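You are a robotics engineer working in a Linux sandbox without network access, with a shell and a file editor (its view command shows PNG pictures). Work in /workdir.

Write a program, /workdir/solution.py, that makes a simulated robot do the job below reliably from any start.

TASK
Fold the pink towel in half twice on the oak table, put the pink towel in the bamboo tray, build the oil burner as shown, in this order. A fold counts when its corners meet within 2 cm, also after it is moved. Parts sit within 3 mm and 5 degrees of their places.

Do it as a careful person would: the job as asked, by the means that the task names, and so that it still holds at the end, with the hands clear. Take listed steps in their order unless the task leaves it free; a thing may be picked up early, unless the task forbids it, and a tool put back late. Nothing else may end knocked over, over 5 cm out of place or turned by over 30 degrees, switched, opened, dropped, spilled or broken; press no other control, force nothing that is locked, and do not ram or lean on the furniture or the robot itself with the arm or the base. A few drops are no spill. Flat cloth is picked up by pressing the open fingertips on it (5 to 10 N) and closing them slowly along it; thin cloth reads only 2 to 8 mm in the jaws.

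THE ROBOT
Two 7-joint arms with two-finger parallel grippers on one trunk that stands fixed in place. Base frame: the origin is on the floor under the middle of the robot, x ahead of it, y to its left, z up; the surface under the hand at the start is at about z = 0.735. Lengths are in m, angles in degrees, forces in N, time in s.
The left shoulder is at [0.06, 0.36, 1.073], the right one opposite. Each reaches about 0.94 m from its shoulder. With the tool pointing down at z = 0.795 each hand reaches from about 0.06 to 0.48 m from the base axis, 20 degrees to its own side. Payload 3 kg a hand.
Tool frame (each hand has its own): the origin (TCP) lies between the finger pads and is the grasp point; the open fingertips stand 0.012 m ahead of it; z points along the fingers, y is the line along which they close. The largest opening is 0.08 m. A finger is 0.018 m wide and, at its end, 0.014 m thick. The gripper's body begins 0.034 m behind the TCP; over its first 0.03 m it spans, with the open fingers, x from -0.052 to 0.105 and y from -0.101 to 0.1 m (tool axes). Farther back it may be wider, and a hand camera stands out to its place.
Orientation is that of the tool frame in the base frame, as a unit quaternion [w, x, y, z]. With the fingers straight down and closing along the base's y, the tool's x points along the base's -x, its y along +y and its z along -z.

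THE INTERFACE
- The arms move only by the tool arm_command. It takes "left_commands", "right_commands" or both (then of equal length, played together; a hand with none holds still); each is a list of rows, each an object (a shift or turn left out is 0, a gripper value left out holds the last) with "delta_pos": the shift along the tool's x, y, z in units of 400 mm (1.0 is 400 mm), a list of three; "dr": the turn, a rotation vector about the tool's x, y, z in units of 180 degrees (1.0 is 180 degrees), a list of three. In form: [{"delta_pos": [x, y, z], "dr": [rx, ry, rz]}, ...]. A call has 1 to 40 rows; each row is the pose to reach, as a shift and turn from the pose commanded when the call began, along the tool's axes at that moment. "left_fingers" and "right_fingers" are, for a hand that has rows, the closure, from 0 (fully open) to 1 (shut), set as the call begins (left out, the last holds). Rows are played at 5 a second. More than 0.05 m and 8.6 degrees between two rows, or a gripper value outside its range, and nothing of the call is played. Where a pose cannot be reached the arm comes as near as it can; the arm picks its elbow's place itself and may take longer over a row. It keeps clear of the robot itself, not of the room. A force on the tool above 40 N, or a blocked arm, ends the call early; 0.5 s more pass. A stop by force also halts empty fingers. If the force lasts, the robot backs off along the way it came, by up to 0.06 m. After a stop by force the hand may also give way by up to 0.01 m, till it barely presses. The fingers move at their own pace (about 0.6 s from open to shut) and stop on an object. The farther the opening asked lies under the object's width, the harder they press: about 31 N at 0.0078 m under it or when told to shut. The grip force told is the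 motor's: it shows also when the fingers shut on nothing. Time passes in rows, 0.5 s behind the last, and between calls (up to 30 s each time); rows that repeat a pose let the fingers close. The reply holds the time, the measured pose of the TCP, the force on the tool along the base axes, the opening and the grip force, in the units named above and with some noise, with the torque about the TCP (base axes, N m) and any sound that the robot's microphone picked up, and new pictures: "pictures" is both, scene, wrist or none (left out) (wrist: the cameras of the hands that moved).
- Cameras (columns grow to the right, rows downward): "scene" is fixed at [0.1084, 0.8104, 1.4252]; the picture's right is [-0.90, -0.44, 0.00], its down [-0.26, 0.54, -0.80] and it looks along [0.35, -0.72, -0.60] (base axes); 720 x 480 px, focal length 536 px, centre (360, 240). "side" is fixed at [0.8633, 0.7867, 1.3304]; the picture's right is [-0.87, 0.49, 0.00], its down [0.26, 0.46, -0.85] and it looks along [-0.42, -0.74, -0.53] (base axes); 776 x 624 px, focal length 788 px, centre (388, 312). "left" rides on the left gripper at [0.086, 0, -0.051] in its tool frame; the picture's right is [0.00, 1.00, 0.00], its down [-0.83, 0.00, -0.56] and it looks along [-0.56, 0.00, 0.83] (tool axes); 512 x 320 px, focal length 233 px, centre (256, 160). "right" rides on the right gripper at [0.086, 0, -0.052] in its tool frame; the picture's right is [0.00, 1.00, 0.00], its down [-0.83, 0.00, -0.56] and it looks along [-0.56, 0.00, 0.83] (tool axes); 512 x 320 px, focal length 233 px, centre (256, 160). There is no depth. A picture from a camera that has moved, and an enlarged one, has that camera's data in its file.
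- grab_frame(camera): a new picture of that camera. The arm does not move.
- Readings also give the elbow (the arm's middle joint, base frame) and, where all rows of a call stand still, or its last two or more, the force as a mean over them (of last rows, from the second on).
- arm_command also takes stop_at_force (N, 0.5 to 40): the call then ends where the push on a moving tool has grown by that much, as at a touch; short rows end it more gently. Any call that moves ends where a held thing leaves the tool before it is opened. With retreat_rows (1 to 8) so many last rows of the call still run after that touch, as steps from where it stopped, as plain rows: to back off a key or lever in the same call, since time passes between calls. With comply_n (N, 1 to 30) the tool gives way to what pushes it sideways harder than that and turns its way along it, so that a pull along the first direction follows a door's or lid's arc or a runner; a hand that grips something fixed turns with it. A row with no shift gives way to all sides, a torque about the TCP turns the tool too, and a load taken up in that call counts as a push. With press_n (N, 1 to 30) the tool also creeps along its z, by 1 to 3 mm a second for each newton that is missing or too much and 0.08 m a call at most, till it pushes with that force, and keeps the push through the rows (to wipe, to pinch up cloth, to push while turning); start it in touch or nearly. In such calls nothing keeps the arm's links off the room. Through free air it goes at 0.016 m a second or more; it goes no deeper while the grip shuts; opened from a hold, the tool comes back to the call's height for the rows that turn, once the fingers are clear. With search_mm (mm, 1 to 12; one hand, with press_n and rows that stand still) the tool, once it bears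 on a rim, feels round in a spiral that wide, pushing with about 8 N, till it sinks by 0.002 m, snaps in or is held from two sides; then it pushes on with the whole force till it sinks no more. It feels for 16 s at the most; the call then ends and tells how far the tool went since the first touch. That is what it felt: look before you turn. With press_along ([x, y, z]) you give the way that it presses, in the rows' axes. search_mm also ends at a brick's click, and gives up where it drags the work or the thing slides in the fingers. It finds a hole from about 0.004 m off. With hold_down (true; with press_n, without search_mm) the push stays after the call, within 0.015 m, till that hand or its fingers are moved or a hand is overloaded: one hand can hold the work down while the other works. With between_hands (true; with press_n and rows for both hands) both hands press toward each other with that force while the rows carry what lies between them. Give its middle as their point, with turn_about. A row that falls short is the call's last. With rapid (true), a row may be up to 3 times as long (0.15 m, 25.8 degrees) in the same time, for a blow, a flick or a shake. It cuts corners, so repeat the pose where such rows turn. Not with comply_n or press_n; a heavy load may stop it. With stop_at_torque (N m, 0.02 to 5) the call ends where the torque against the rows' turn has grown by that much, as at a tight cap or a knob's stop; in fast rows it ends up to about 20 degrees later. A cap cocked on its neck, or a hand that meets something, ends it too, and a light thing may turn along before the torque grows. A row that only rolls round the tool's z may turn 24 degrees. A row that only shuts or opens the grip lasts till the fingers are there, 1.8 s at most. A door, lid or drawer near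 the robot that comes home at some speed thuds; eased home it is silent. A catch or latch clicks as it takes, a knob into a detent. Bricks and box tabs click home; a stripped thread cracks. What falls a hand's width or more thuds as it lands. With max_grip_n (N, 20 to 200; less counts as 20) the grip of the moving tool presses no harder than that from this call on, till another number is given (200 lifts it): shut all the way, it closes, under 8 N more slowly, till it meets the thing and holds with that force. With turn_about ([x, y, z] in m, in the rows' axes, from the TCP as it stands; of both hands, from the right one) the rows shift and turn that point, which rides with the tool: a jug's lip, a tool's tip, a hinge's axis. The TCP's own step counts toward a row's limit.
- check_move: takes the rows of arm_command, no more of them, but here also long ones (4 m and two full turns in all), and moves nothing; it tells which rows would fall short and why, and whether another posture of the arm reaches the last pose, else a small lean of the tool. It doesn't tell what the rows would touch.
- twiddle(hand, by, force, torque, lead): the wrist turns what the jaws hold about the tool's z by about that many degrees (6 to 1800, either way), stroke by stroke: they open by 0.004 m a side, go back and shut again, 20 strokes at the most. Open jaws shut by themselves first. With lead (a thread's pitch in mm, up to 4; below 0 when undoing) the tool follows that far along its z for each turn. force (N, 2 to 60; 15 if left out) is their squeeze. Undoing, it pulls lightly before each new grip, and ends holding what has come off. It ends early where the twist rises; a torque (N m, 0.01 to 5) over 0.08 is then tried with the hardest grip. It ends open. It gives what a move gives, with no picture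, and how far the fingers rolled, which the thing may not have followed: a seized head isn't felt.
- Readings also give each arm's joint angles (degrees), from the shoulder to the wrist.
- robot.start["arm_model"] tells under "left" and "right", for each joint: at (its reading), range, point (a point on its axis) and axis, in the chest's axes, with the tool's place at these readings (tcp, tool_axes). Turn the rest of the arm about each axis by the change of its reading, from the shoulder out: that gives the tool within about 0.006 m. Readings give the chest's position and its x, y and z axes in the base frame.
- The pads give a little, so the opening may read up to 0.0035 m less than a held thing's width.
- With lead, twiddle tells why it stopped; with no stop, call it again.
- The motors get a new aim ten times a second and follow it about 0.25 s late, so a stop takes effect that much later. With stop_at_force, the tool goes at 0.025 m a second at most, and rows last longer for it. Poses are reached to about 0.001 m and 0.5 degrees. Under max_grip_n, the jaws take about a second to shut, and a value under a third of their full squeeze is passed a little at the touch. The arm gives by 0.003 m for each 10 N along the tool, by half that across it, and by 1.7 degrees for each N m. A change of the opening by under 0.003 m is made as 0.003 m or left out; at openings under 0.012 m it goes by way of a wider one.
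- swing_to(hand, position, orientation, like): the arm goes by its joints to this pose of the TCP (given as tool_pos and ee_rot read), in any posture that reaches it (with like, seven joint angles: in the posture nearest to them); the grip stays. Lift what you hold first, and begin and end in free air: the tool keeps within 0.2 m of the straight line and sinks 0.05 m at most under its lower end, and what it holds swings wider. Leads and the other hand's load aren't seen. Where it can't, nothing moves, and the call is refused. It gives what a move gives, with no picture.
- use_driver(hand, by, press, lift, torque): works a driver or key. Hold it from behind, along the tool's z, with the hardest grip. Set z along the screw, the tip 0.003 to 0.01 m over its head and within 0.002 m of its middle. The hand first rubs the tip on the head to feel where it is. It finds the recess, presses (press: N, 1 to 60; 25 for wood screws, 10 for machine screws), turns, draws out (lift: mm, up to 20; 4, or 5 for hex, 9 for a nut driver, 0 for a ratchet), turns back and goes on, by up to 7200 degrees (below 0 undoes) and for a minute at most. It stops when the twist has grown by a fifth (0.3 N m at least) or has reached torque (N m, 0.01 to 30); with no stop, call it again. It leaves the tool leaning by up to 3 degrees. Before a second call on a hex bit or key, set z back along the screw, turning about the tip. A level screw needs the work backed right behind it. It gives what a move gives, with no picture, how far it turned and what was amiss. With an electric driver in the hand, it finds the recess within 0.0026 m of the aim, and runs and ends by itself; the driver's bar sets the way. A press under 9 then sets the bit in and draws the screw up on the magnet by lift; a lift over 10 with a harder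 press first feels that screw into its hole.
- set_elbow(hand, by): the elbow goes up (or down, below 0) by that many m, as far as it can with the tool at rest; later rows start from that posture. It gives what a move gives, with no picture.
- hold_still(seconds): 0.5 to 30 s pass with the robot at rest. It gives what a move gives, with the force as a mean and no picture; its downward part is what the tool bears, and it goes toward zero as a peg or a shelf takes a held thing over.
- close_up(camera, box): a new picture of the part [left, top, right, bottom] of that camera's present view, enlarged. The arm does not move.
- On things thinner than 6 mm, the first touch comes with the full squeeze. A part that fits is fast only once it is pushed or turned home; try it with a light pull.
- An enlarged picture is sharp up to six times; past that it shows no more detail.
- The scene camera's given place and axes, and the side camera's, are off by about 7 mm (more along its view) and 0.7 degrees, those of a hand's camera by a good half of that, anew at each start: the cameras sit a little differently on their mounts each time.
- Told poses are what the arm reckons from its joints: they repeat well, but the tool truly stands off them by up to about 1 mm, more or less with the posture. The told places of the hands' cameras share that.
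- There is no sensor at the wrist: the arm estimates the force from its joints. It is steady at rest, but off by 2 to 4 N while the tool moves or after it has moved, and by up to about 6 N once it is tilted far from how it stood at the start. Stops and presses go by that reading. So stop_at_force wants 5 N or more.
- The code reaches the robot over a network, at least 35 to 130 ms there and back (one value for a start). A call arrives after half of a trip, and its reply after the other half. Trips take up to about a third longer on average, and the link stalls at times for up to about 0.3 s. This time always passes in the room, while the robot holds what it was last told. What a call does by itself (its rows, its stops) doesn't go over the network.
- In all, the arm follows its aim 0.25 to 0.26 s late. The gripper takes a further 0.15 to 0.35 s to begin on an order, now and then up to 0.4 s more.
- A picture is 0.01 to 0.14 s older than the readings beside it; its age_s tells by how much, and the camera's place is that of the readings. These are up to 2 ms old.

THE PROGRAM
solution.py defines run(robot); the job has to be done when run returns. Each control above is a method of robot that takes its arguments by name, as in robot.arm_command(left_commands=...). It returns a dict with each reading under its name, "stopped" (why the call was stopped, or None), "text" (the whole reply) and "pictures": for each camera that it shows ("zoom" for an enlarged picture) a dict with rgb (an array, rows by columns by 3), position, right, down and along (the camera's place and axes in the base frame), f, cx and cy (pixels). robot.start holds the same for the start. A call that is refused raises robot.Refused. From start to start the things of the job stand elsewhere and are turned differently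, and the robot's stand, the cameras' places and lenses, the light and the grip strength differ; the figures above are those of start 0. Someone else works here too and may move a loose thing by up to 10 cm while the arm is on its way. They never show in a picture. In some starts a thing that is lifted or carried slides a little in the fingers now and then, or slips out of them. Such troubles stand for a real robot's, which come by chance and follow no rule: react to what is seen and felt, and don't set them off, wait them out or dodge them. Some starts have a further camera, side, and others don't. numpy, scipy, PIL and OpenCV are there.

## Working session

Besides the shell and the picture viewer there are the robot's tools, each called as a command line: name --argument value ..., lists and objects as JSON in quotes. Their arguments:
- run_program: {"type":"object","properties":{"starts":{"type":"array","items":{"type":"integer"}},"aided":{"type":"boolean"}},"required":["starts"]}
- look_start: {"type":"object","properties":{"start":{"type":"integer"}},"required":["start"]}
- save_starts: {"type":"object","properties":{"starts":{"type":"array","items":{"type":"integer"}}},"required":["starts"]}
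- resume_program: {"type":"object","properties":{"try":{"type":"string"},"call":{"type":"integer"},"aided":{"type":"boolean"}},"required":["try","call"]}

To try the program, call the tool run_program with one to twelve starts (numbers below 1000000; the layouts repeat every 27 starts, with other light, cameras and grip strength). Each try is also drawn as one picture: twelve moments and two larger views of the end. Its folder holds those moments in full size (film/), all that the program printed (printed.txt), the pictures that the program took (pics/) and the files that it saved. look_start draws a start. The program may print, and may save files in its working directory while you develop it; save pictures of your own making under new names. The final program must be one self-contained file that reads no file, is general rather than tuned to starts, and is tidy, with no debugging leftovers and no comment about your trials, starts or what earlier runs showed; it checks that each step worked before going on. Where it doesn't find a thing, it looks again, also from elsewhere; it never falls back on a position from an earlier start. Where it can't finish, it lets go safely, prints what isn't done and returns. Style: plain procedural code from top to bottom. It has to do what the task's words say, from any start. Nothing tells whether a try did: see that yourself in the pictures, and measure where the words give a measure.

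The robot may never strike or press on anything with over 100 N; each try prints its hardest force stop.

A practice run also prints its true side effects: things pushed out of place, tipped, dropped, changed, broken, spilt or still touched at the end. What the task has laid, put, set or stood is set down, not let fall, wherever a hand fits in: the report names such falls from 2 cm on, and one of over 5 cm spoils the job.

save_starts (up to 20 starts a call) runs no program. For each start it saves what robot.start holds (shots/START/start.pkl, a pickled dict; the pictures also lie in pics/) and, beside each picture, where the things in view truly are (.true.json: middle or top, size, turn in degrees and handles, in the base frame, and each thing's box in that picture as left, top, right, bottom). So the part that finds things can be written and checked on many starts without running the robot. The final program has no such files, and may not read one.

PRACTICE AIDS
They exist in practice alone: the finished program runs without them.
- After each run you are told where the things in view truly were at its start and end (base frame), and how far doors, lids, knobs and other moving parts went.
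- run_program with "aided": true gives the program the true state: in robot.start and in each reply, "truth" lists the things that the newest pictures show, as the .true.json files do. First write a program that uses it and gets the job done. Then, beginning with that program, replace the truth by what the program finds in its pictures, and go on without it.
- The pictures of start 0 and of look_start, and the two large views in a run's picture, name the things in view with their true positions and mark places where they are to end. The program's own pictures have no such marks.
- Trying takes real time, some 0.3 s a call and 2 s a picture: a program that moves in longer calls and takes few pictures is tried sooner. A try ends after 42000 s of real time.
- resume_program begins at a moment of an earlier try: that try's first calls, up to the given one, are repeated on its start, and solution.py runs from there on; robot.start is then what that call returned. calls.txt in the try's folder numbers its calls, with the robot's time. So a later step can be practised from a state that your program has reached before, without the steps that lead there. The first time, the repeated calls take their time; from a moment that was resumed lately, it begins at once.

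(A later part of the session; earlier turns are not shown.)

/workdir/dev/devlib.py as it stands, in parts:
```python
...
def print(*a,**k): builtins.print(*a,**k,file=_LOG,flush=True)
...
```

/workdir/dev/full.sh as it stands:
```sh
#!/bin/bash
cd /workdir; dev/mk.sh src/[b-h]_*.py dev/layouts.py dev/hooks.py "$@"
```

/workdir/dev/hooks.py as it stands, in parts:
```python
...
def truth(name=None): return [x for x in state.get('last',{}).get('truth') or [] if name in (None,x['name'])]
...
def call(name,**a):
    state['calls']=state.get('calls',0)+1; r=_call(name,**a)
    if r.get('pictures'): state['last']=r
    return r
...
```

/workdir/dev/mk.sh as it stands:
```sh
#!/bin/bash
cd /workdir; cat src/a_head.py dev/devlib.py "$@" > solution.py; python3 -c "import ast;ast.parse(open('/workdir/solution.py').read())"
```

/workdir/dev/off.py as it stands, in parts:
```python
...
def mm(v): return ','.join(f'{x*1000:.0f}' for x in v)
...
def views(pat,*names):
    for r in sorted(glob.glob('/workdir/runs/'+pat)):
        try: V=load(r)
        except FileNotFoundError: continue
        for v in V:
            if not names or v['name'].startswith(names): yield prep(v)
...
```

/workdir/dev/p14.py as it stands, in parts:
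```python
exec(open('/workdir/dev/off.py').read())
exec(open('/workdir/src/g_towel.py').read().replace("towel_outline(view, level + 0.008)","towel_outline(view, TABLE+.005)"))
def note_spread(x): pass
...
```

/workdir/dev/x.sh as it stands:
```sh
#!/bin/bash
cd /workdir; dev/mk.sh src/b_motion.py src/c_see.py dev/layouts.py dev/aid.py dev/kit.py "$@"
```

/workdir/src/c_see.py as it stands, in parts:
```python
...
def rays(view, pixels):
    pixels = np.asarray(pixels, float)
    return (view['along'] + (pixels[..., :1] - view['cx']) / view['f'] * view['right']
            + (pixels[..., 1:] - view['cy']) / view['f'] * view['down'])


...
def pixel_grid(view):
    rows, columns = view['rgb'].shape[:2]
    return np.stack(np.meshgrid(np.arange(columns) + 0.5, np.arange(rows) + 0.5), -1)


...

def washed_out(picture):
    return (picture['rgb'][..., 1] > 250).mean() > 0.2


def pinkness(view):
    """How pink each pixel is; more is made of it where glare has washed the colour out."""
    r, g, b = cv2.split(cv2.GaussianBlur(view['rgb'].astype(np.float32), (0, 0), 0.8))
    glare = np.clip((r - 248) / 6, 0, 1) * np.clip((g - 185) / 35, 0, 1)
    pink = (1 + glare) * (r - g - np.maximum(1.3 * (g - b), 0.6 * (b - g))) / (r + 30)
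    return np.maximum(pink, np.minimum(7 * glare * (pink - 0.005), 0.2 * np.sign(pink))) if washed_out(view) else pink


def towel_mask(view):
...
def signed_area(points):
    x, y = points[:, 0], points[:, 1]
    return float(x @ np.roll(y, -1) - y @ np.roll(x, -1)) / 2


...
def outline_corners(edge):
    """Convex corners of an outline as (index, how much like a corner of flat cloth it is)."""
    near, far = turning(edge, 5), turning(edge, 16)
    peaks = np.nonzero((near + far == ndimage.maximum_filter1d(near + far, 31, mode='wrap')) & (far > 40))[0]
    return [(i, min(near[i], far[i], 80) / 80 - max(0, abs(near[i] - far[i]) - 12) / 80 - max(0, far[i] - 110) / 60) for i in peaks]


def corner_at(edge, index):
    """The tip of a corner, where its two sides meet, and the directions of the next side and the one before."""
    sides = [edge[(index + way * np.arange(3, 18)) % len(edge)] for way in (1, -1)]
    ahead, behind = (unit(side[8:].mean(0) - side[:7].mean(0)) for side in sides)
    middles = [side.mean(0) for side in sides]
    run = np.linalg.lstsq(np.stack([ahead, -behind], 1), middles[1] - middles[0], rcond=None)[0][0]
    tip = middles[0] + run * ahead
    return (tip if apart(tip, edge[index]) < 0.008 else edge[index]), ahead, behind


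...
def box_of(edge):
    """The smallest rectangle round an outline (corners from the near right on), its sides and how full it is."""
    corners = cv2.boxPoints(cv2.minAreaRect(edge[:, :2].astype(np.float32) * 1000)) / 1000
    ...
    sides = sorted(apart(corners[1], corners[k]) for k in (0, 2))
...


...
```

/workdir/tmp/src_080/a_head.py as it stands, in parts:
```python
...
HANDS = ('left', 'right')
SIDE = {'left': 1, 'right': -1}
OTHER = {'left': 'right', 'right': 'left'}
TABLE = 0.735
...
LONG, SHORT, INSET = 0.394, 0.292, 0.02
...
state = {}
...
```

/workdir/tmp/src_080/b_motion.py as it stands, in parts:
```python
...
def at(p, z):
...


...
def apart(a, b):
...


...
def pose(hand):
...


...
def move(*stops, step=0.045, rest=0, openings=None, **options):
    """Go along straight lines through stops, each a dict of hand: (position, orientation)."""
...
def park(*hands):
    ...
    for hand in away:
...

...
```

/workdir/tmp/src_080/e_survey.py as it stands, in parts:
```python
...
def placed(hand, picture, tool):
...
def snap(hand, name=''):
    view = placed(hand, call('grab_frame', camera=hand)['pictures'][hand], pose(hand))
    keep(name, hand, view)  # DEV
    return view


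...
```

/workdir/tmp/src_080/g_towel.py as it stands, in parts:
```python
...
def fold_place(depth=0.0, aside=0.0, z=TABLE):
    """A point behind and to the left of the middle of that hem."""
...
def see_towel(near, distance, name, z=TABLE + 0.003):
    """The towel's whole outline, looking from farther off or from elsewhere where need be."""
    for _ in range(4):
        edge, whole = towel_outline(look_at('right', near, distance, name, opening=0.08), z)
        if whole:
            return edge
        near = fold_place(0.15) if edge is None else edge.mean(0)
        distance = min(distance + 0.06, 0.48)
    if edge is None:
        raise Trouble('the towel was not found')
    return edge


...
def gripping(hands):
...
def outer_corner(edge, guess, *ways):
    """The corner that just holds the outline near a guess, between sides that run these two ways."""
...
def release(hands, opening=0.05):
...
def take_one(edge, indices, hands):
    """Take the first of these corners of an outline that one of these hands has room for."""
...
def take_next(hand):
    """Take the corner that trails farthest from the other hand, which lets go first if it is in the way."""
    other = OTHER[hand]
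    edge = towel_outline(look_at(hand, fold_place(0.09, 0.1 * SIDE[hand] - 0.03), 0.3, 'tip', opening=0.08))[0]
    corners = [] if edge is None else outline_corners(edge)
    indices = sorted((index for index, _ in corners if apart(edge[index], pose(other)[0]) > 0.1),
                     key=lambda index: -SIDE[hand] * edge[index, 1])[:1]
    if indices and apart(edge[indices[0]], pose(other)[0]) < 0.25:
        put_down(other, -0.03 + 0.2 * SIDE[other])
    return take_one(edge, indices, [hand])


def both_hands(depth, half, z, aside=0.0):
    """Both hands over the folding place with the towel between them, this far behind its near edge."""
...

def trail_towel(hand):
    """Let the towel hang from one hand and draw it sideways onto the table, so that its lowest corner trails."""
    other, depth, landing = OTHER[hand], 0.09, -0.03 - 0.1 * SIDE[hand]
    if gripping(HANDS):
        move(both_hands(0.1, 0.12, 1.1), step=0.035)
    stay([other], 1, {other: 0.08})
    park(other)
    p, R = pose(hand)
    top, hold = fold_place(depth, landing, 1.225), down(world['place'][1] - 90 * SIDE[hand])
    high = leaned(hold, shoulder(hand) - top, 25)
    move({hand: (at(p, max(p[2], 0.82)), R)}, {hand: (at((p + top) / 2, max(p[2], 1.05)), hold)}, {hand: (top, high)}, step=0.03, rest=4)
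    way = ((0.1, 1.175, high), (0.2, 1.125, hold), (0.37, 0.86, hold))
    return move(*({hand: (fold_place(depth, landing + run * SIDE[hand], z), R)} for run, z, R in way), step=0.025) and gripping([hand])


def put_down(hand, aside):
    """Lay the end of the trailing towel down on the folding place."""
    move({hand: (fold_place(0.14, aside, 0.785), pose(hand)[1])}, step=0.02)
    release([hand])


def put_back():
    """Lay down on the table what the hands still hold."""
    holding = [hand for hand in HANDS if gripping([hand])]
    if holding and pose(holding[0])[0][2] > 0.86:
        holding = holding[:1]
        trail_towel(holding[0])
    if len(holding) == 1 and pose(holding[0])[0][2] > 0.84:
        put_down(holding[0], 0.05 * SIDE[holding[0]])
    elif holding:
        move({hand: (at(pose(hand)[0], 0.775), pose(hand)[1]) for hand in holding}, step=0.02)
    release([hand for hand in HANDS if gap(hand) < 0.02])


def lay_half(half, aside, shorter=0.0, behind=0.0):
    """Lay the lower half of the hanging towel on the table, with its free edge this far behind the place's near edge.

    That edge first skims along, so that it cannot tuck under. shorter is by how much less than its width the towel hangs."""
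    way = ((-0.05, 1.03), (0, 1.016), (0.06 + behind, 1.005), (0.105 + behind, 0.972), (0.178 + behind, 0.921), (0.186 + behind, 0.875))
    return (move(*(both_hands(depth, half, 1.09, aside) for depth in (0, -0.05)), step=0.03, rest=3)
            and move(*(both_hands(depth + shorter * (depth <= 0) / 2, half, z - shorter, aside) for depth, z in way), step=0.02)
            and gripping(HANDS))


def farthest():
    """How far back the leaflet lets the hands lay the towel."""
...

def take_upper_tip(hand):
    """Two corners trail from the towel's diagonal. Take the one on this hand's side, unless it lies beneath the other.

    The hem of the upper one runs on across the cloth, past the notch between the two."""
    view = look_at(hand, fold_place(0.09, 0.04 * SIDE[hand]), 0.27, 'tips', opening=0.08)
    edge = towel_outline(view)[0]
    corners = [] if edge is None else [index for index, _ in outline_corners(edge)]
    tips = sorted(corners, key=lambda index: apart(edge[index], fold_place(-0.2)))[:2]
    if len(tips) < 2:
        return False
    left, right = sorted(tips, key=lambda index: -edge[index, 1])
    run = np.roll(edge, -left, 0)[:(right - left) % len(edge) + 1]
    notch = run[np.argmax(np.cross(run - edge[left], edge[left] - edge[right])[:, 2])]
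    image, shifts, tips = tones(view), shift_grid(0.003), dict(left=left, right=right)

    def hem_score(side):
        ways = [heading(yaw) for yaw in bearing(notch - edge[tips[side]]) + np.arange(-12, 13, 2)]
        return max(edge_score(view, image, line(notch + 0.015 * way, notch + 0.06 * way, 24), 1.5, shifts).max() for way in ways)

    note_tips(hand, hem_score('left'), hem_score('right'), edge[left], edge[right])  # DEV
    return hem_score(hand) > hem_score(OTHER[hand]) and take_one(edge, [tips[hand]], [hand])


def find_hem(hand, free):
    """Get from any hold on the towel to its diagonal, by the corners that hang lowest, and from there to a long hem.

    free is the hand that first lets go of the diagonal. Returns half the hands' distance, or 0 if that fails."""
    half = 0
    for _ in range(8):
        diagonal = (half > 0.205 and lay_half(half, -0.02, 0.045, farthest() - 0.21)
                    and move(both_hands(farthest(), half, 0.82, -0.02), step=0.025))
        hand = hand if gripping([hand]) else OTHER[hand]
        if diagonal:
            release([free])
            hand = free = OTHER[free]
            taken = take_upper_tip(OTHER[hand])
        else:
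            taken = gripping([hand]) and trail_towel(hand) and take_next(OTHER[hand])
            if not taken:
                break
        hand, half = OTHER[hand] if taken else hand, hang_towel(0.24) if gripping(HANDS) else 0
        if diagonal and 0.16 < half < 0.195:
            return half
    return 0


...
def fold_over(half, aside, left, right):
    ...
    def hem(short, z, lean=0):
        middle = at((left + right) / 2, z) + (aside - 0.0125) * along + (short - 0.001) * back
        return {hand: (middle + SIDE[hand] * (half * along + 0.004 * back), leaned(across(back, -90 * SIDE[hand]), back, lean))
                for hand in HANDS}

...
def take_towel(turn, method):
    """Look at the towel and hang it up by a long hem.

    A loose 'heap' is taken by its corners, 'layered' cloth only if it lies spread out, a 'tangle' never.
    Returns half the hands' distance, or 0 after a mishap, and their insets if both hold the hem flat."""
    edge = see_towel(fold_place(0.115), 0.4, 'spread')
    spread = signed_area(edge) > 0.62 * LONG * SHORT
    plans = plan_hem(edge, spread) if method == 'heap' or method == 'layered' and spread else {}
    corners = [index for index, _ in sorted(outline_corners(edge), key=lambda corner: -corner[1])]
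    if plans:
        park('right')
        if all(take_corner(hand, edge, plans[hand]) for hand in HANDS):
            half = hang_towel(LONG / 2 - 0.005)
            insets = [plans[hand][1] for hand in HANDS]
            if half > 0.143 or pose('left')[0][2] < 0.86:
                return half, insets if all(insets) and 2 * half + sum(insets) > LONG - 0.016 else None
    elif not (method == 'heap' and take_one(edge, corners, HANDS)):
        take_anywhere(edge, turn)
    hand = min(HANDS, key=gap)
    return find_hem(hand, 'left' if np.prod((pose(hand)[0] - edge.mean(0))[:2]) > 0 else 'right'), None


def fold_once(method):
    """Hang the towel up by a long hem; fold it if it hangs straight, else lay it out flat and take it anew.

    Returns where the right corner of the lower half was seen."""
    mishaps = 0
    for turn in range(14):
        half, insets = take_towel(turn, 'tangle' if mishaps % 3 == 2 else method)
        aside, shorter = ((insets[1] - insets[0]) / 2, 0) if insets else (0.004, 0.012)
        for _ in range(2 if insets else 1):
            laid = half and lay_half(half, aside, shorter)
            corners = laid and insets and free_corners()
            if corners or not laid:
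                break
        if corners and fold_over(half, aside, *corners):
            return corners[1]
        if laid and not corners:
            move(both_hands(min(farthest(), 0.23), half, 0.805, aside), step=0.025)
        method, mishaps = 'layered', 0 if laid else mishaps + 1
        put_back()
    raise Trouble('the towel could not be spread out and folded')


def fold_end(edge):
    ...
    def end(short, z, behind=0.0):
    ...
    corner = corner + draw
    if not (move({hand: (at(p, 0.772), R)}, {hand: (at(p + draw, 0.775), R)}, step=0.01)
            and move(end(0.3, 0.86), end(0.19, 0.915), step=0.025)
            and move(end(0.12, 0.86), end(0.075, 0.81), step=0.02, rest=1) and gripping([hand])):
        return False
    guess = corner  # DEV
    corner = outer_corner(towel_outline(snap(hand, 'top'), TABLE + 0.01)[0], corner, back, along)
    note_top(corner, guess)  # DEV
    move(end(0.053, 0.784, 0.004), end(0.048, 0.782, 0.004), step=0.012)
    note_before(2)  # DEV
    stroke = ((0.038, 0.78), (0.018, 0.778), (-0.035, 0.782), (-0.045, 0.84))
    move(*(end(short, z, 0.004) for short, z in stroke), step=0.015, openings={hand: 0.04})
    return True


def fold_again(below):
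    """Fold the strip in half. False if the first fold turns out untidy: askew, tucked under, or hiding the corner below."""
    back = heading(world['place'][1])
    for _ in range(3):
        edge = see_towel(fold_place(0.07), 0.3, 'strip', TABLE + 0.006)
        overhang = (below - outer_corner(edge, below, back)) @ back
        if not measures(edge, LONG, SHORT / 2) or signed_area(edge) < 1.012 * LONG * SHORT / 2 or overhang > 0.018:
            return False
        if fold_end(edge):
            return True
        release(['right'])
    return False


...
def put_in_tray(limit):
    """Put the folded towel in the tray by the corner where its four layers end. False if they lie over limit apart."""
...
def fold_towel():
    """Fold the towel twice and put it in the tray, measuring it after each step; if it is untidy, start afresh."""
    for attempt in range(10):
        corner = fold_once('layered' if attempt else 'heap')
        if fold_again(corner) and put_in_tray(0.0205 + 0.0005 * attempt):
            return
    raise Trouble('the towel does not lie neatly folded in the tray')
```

run_program --starts '[122]' --aided true

```text
start 122: the program ran to its end; ended at 32 s after 54 calls; force stops 0; side effects: none; picture: runs/081_start122/film.png
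truly, at the start (base frame, m): pink towel middle [0.593, 0.058, 0.754], its own corners [[0.547, 0.117, 0.738], [0.511, -0.036, 0.738], [0.724, 0.027, 0.74], [0.595, 0.181, 0.751]], 32% lying open; oak table top [0.635, 0.06, 0.735], turned -90.0 degrees; bamboo tray top [0.495, -0.285, 0.74], turned -90.0 degrees; burner base middle [0.618, 0.281, 0.746], turned -89.0 degrees; unlit tealight middle [0.499, 0.272, 0.747], turned 32.0 degrees; burner chimney middle [0.517, 0.343, 0.773], turned -89.0 degrees; oil dish middle [0.338, 0.194, 0.745], turned 5.0 degrees; geranium oil bottle middle [0.365, 0.315, 0.765], turned 80.0 degrees; geranium oil bottle middle [0.386, 0.573, 0.765], turned -41.0 degrees; burner parts tray middle [0.54, 0.289, 0.739], turned -89.0 degrees; oil burner leaflet middle [0.839, 0.116, 0.868], turned -92.0 degrees; bamboo tray middle [0.495, -0.285, 0.745], turned -90.0 degrees
truly, at the end (base frame, m): pink towel middle [0.593, 0.058, 0.754], its own corners [[0.547, 0.117, 0.738], [0.511, -0.036, 0.738], [0.724, 0.027, 0.74], [0.595, 0.181, 0.751]], 32% lying open; oak table top [0.635, 0.06, 0.735], turned -90.0 degrees; bamboo tray top [0.495, -0.285, 0.74], turned -90.0 degrees; burner base middle [0.618, 0.281, 0.746], turned -89.0 degrees; unlit tealight middle [0.499, 0.272, 0.747], turned 32.0 degrees; burner chimney middle [0.517, 0.343, 0.773], turned -89.0 degrees; oil dish middle [0.338, 0.194, 0.745], turned 5.0 degrees; geranium oil bottle middle [0.365, 0.315, 0.765], turned 80.0 degrees; geranium oil bottle middle [0.386, 0.573, 0.765], turned -41.0 degrees; bamboo tray middle [0.495, -0.285, 0.745], turned -90.0 degrees; burner parts tray middle [0.54, 0.289, 0.739], turned -89.0 degrees; oil burner leaflet middle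 [0.839, 0.116, 0.868], turned -92.0 degrees
```

```bash
cd /workdir && cat runs/081_start122/log.txt | cut -c1-220
```

```text
survey [0.82 0.93 0.71] layout 14 table 1,0 bamboo 3,-1 leaflet 3,-1
high ['210/0.53', '204/0.40', '209/0.50', '208/0.48', '202/0.35', '214/0.57', '211/0.54', '202/0.34']
 later ['208/0.49', '201/0.30', '211/0.54']
  [0, 0, 512, 320] (320, 512, 3) 233.4 256.0 160.0 ['203/0.42', '199/0.36'] same part 207/0.47
  [64, 40, 448, 280] (320, 512, 3) 311.2 256.0 160.0 ['221/0.61', '218/0.56'] same part 226/0.67
  [128, 0, 384, 160] (320, 512, 3) 466.8 256.0 320.0 ['211/0.72', '203/0.65'] same part 209/0.71
hover ['214/0.52', '225/0.61', '213/0.50', '216/0.53', '212/0.50', '212/0.50', '210/0.48', '213/0.51']
 later ['211/0.48', '215/0.53', '219/0.56']
  [0, 0, 512, 320] (320, 512, 3) 233.4 256.0 160.0 ['207/0.48', '203/0.41'] same part 209/0.46
  [64, 40, 448, 280] (320, 512, 3) 311.2 256.0 160.0 ['201/0.45', '195/0.35'] same part 215/0.55
  [128, 0, 384, 160] (320, 512, 3) 466.8 256.0 320.0 ['228/0.58', '229/0.68'] same part 232/0.73
END t 31.3 calls 54
```

```bash
cd /workdir && python3 - <<'E'
def sub(p,a,b):
    s=open(p).read(); assert s.count(a)==1,(p,a,s.count(a)); open(p,'w').write(s.replace(a,b))
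sub('src/c_see.py','''def washed_out(picture):
    return (picture['rgb'][..., 1] > 250).mean() > 0.2
''','''def washed_out(picture):
    """The share of a picture that is over-exposed."""
    return (picture['rgb'][..., 1] > 250).mean()
''')
sub('src/c_see.py','if washed_out(view) else pink','if washed_out(view) > 0.2 else pink')
sub('src/e_survey.py','''    view = placed(hand, call('grab_frame', camera=hand)['pictures'][hand], pose(hand))
''','''    """A picture from a hand's camera; the darkest of several if they are over-exposed."""
    pictures = []
    while len(pictures) < 8 and all(washed_out(picture) > 0.28 for picture in pictures):
        pictures.append(call('grab_frame', camera=hand)['pictures'][hand])
    view = placed(hand, min(pictures, key=washed_out), pose(hand))
''')
G='src/g_towel.py'
sub(G,'''        if whole:
            return edge''','''        if whole and signed_area(edge) > 0.16 * LONG * SHORT:
            return edge''')
sub('src/c_see.py','''def corner_at(edge, index):''','''def sharp_corners(edge):
    """The corners of an outline that look like the towel's own, the likeliest first."""
    corners = [] if edge is None else outline_corners(edge)
    return [index for index, score in sorted(corners, key=lambda corner: -corner[1]) if score > 0.6]


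def corner_at(edge, index):''')
sub(G,'''    indices = sorted((index for index, _ in corners if apart(edge[index], pose(other)[0]) > 0.1),
                     key=lambda index: -SIDE[hand] * edge[index, 1])[:1]
''','''    corners.sort(key=lambda corner: -SIDE[hand] * edge[corner[0], 1] - 0.06 * corner[1])
    indices = [index for index, _ in corners if apart(edge[index], pose(other)[0]) > 0.1][:1]
''')
sub(G,'''def trail_towel(hand):''','''def lowest_point(hand):
    """How high the towel that hangs from this hand ends, as the other hand's camera sees it."""
    view = snap(OTHER[hand], 'hang')
    eye, ways = view['position'], rays(view, pixel_grid(view)[towel_mask(view)])
    return (eye[2] + ways[:, 2] * apart(eye, pose(hand)[0]) / np.linalg.norm(ways[:, :2], axis=1)).min(initial=0.96)


def trail_towel(hand):''')
sub(G,'''    way = ((0.1, 1.175, high), (0.2, 1.125, hold), (0.37, 0.86, hold))
''','''    drop = max(0, lowest_point(hand) - TABLE - 0.025)
    note_low(hand, drop)  # DEV
    way = ((0, 1.225 - drop, high), (0.1, 1.175 - drop, high), (0.2, 1.125 - drop, hold), (0.37, 0.86 - drop / 4, hold))
''')
sub(G,'''        trail_towel(holding[0])
    if len(holding) == 1 and pose(holding[0])[0][2] > 0.84:
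        put_down(holding[0], 0.05 * SIDE[holding[0]])
    elif holding:
        move({hand: (at(pose(hand)[0], 0.775), pose(hand)[1]) for hand in holding}, step=0.02)
''','''        trail_towel(holding[0])
    if holding:
        move({hand: (at(pose(hand)[0], 0.775), pose(hand)[1]) for hand in holding}, step=0.02)
''')
sub(G,'''    if holding and pose(holding[0])[0][2] > 0.86:''','''    if holding and pose(holding[0])[0][2] > 0.87:''')
sub(G,'''def put_down(hand, aside):
    """Lay the end of the trailing towel down on the folding place."""
    move({hand: (fold_place(0.14, aside, 0.785), pose(hand)[1])}, step=0.02)
    release([hand])


''','')
sub(G,'''        put_down(other, -0.03 + 0.2 * SIDE[other])
''','''        move({other: (fold_place(0.14, -0.03 + 0.2 * SIDE[other], 0.785), pose(other)[1])}, step=0.02)
        release([other])
''')
sub(G,'''def lay_half(half, aside, shorter=0.0, behind=0.0):
    """Lay the lower half of the hanging towel on the table, with its free edge this far behind the place's near edge.

    That edge first skims along, so that it cannot tuck under. shorter is by how much less than its width the towel hangs."""
    way = ((-0.05, 1.03), (0, 1.016), (0.06 + behind, 1.005), (0.105 + behind, 0.972), (0.178 + behind, 0.921), (0.186 + behind, 0.875))
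    return (move(*(both_hands(depth, half, 1.09, aside) for depth in (0, -0.05)), step=0.03, rest=3)
            and move(*(both_hands(depth + shorter * (depth <= 0) / 2, half, z - shorter, aside) for depth, z in way), step=0.02)
            and gripping(HANDS))
''','''def lay_down(half, aside, way):
    """Lay the hanging towel down along a way of depths and heights. Its end first skims along, so that it cannot tuck under."""
    return (move(*(both_hands(depth, half, 1.09, aside) for depth in (0, -0.05)), step=0.03, rest=3)
            and move(*(both_hands(depth, half, z, aside) for depth, z in way), step=0.02) and gripping(HANDS))


def lay_half(half, aside, lower):
    """Lay the lower half of the towel that hangs by a hem on the folding place."""
    way = ((-0.05, 1.03), (0, 1.016), (0.06, 1.005), (0.105, 0.972), (0.178, 0.921), (0.186, 0.875))
    return lay_down(half, aside, [(depth + lower * (depth <= 0) / 2, z - lower) for depth, z in way])
''')
sub(G,'''def take_upper_tip(hand):''','''def lay_diagonal(half):
    """Lay all of the towel that hangs by its diagonal on the folding place."""
    spare = farthest() - 0.186
    return lay_down(half, -0.02, ((-0.025, 0.995), (0.035 + spare / 3, 0.965), (0.08 + spare * 2 / 3, 0.925), (0.186 + spare, 0.785)))


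def take_upper_tip(hand):''')
sub(G,'''    corners = [] if edge is None else [index for index, _ in outline_corners(edge)]
    tips = sorted(''','''    corners = [] if edge is None else [index for index, _ in outline_corners(edge) if abs(edge[index, 1] - fold_place(0, -0.02)[1]) < 0.17]
    tips = sorted(''')
sub(G,'''    return hem_score(hand) > hem_score(OTHER[hand]) and take_one(edge, [tips[hand]], [hand])''',
'''    return (tips[hand] in sharp_corners(edge) and hem_score(hand) > max(0.25, hem_score(OTHER[hand]))
            and take_one(edge, [tips[hand]], [hand]))''')
sub(G,'''        diagonal = (half > 0.205 and lay_half(half, -0.02, 0.045, farthest() - 0.21)
                    and move(both_hands(farthest(), half, 0.82, -0.02), step=0.025))
''','''        diagonal = half > 0.205 and lay_diagonal(half)
''')
sub(G,'''        else:
            taken = gripping([hand]) and trail_towel(hand) and take_next(OTHER[hand])
            if not taken:
                break
''','''        elif gripping([hand]):
            taken = trail_towel(hand) and take_next(OTHER[hand])
        else:
            break
''')
sub(G,'''    A loose 'heap' is taken by its corners, 'layered' cloth only if it lies spread out, a 'tangle' never.
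''','''    A loose 'heap' is taken by two corners, 'laid' cloth by one unless it lies spread out, and 'layers' by the top one.
''')
sub(G,'''method == 'layered' and spread else {}
    corners = [index for index, _ in sorted(outline_corners(edge), key=lambda corner: -corner[1])]
''','''method == 'laid' and spread else {}
    layers = method == 'layers' or box_of(edge)[2] > 0.85 and not spread
''')
sub(G,'''    elif not (method == 'heap' and take_one(edge, corners, HANDS)):''','''    elif layers or not take_one(edge, sharp_corners(edge), HANDS):''')
sub(G,"'tangle' if mishaps","'layers' if mishaps")
sub(G,"method, mishaps = 'layered',","method, mishaps = 'laid',")
sub(G,"fold_once('layered' if","fold_once('layers' if")
sub(G,"aside, shorter = (","aside, lower = (")
sub(G,"lay_half(half, aside, shorter)","lay_half(half, aside, lower)")
sub(G,"(aside - 0.0125)","(aside - 0.0085)")
sub(G,'''        overhang = (below - outer_corner(edge, below, back)) @ back
''','''        overhang = min((below - outer_corner(edge, below, back)) @ back, 2 * box_of(edge)[1][1] - SHORT)
''')
sub(G,"1.012 * LONG * SHORT / 2","1.003 * LONG * SHORT / 2")
sub(G,'''    move(end(0.053, 0.784, 0.004), end(0.048, 0.782, 0.004), step=0.012)''','''    move(end(0.051, 0.784, 0.002), end(0.046, 0.782, 0.002), step=0.012)''')
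sub(G,'''((0.038, 0.78), (0.018, 0.778), (-0.035''','''((0.036, 0.78), (0.016, 0.778), (-0.035''')
sub(G,"end(short, z, 0.004) for","end(short, z, 0.002) for")
open('dev/hooks.py','a').write('''def note_low(h,drop):
    t=truth('pink towel'); print(f"ACT d{mm([drop])}/{t and mm([min(c[2] for c in t[0]['own_corners'])-.76])}")
''')
E
cat > dev/r9.py <<'E'
exec(open('/workdir/dev/off.py').read())
W=washed_out; n=0; bad=[]
for pat in('076*','080*'):
    for v in views(pat):
        if '122' in v['run'] or W(v)<=.2: continue
        n+=1; washed_out=W; a=towel_mask(v); washed_out=lambda v:0; b=towel_mask(v)
        if (a^b).sum()>.04*b.sum(): bad.append((v['run'][-3:],v['name'],int(a.sum()),int(b.sum())))
print(n,bad)
E
python3 dev/r9.py
```

```text
20 []
```

```bash
cd /workdir && python3 - <<'E'
def sub(p,a,b):
    s=open(p).read(); assert s.count(a)==1,(p,a,s.count(a)); open(p,'w').write(s.replace(a,b))
G='src/g_towel.py'
sub(G,'''        move({other: (fold_place(0.14, -0.03 + 0.2 * SIDE[other], 0.785), pose(other)[1])}, step=0.02)
        release([other])
''','''        put_down(other)
''')
sub(G,'''def put_back():''','''def put_down(hand):
    """Lay the end of the trailing towel down on the folding place."""
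    move({hand: (fold_place(0.14, -0.02 + 0.19 * SIDE[hand], 0.785), pose(hand)[1])}, step=0.02)
    release([hand])


def put_back():''')
sub(G,'''    if holding:
        move(''','''    if len(holding) == 1 and pose(holding[0])[0][2] > 0.8:
        park(OTHER[holding[0]])
        put_down(holding[0])
    elif holding:
        move(''')
E
sed -n '/^def put_back/,/^def lay_down/p' src/g_towel.py; cat dev/loop.py; cat dev/nob.py
```

```text
def put_back():
    """Lay down on the table what the hands still hold."""
    holding = [hand for hand in HANDS if gripping([hand])]
    if holding and pose(holding[0])[0][2] > 0.87:
        holding = holding[:1]
        trail_towel(holding[0])
    if len(holding) == 1 and pose(holding[0])[0][2] > 0.8:
        park(OTHER[holding[0]])
        put_down(holding[0])
    elif holding:
        move({hand: (at(pose(hand)[0], 0.775), pose(hand)[1]) for hand in holding}, step=0.02)
    release([hand for hand in HANDS if gap(hand) < 0.02])


def lay_down(half, aside, way):
def build_burner(): pass
_ft=fold_towel
def fold_towel():
    _ft()
    while state['calls']<LOOP_CALLS:
        print('NOTE again'); state['again']=True; _ft()
_fo=fold_once
def fold_once(layered): _fo(layered or state.get('again',False))
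LOOP_CALLS=450
def build_burner(): pass
```

```bash
cd /workdir && cat > dev/loop.py <<'E'
def build_burner(): pass
def fold_towel():
    for attempt in range(10):
        corner = fold_once('layers' if attempt else 'heap')
        print('NOTE', 'OK' if fold_again(corner) and put_in_tray(0.0205) else 'NO')
        if state['now']['t']>CAP-250: return
CAP=1300
E
dev/full.sh dev/loop.py
```

```text
(no output)
```

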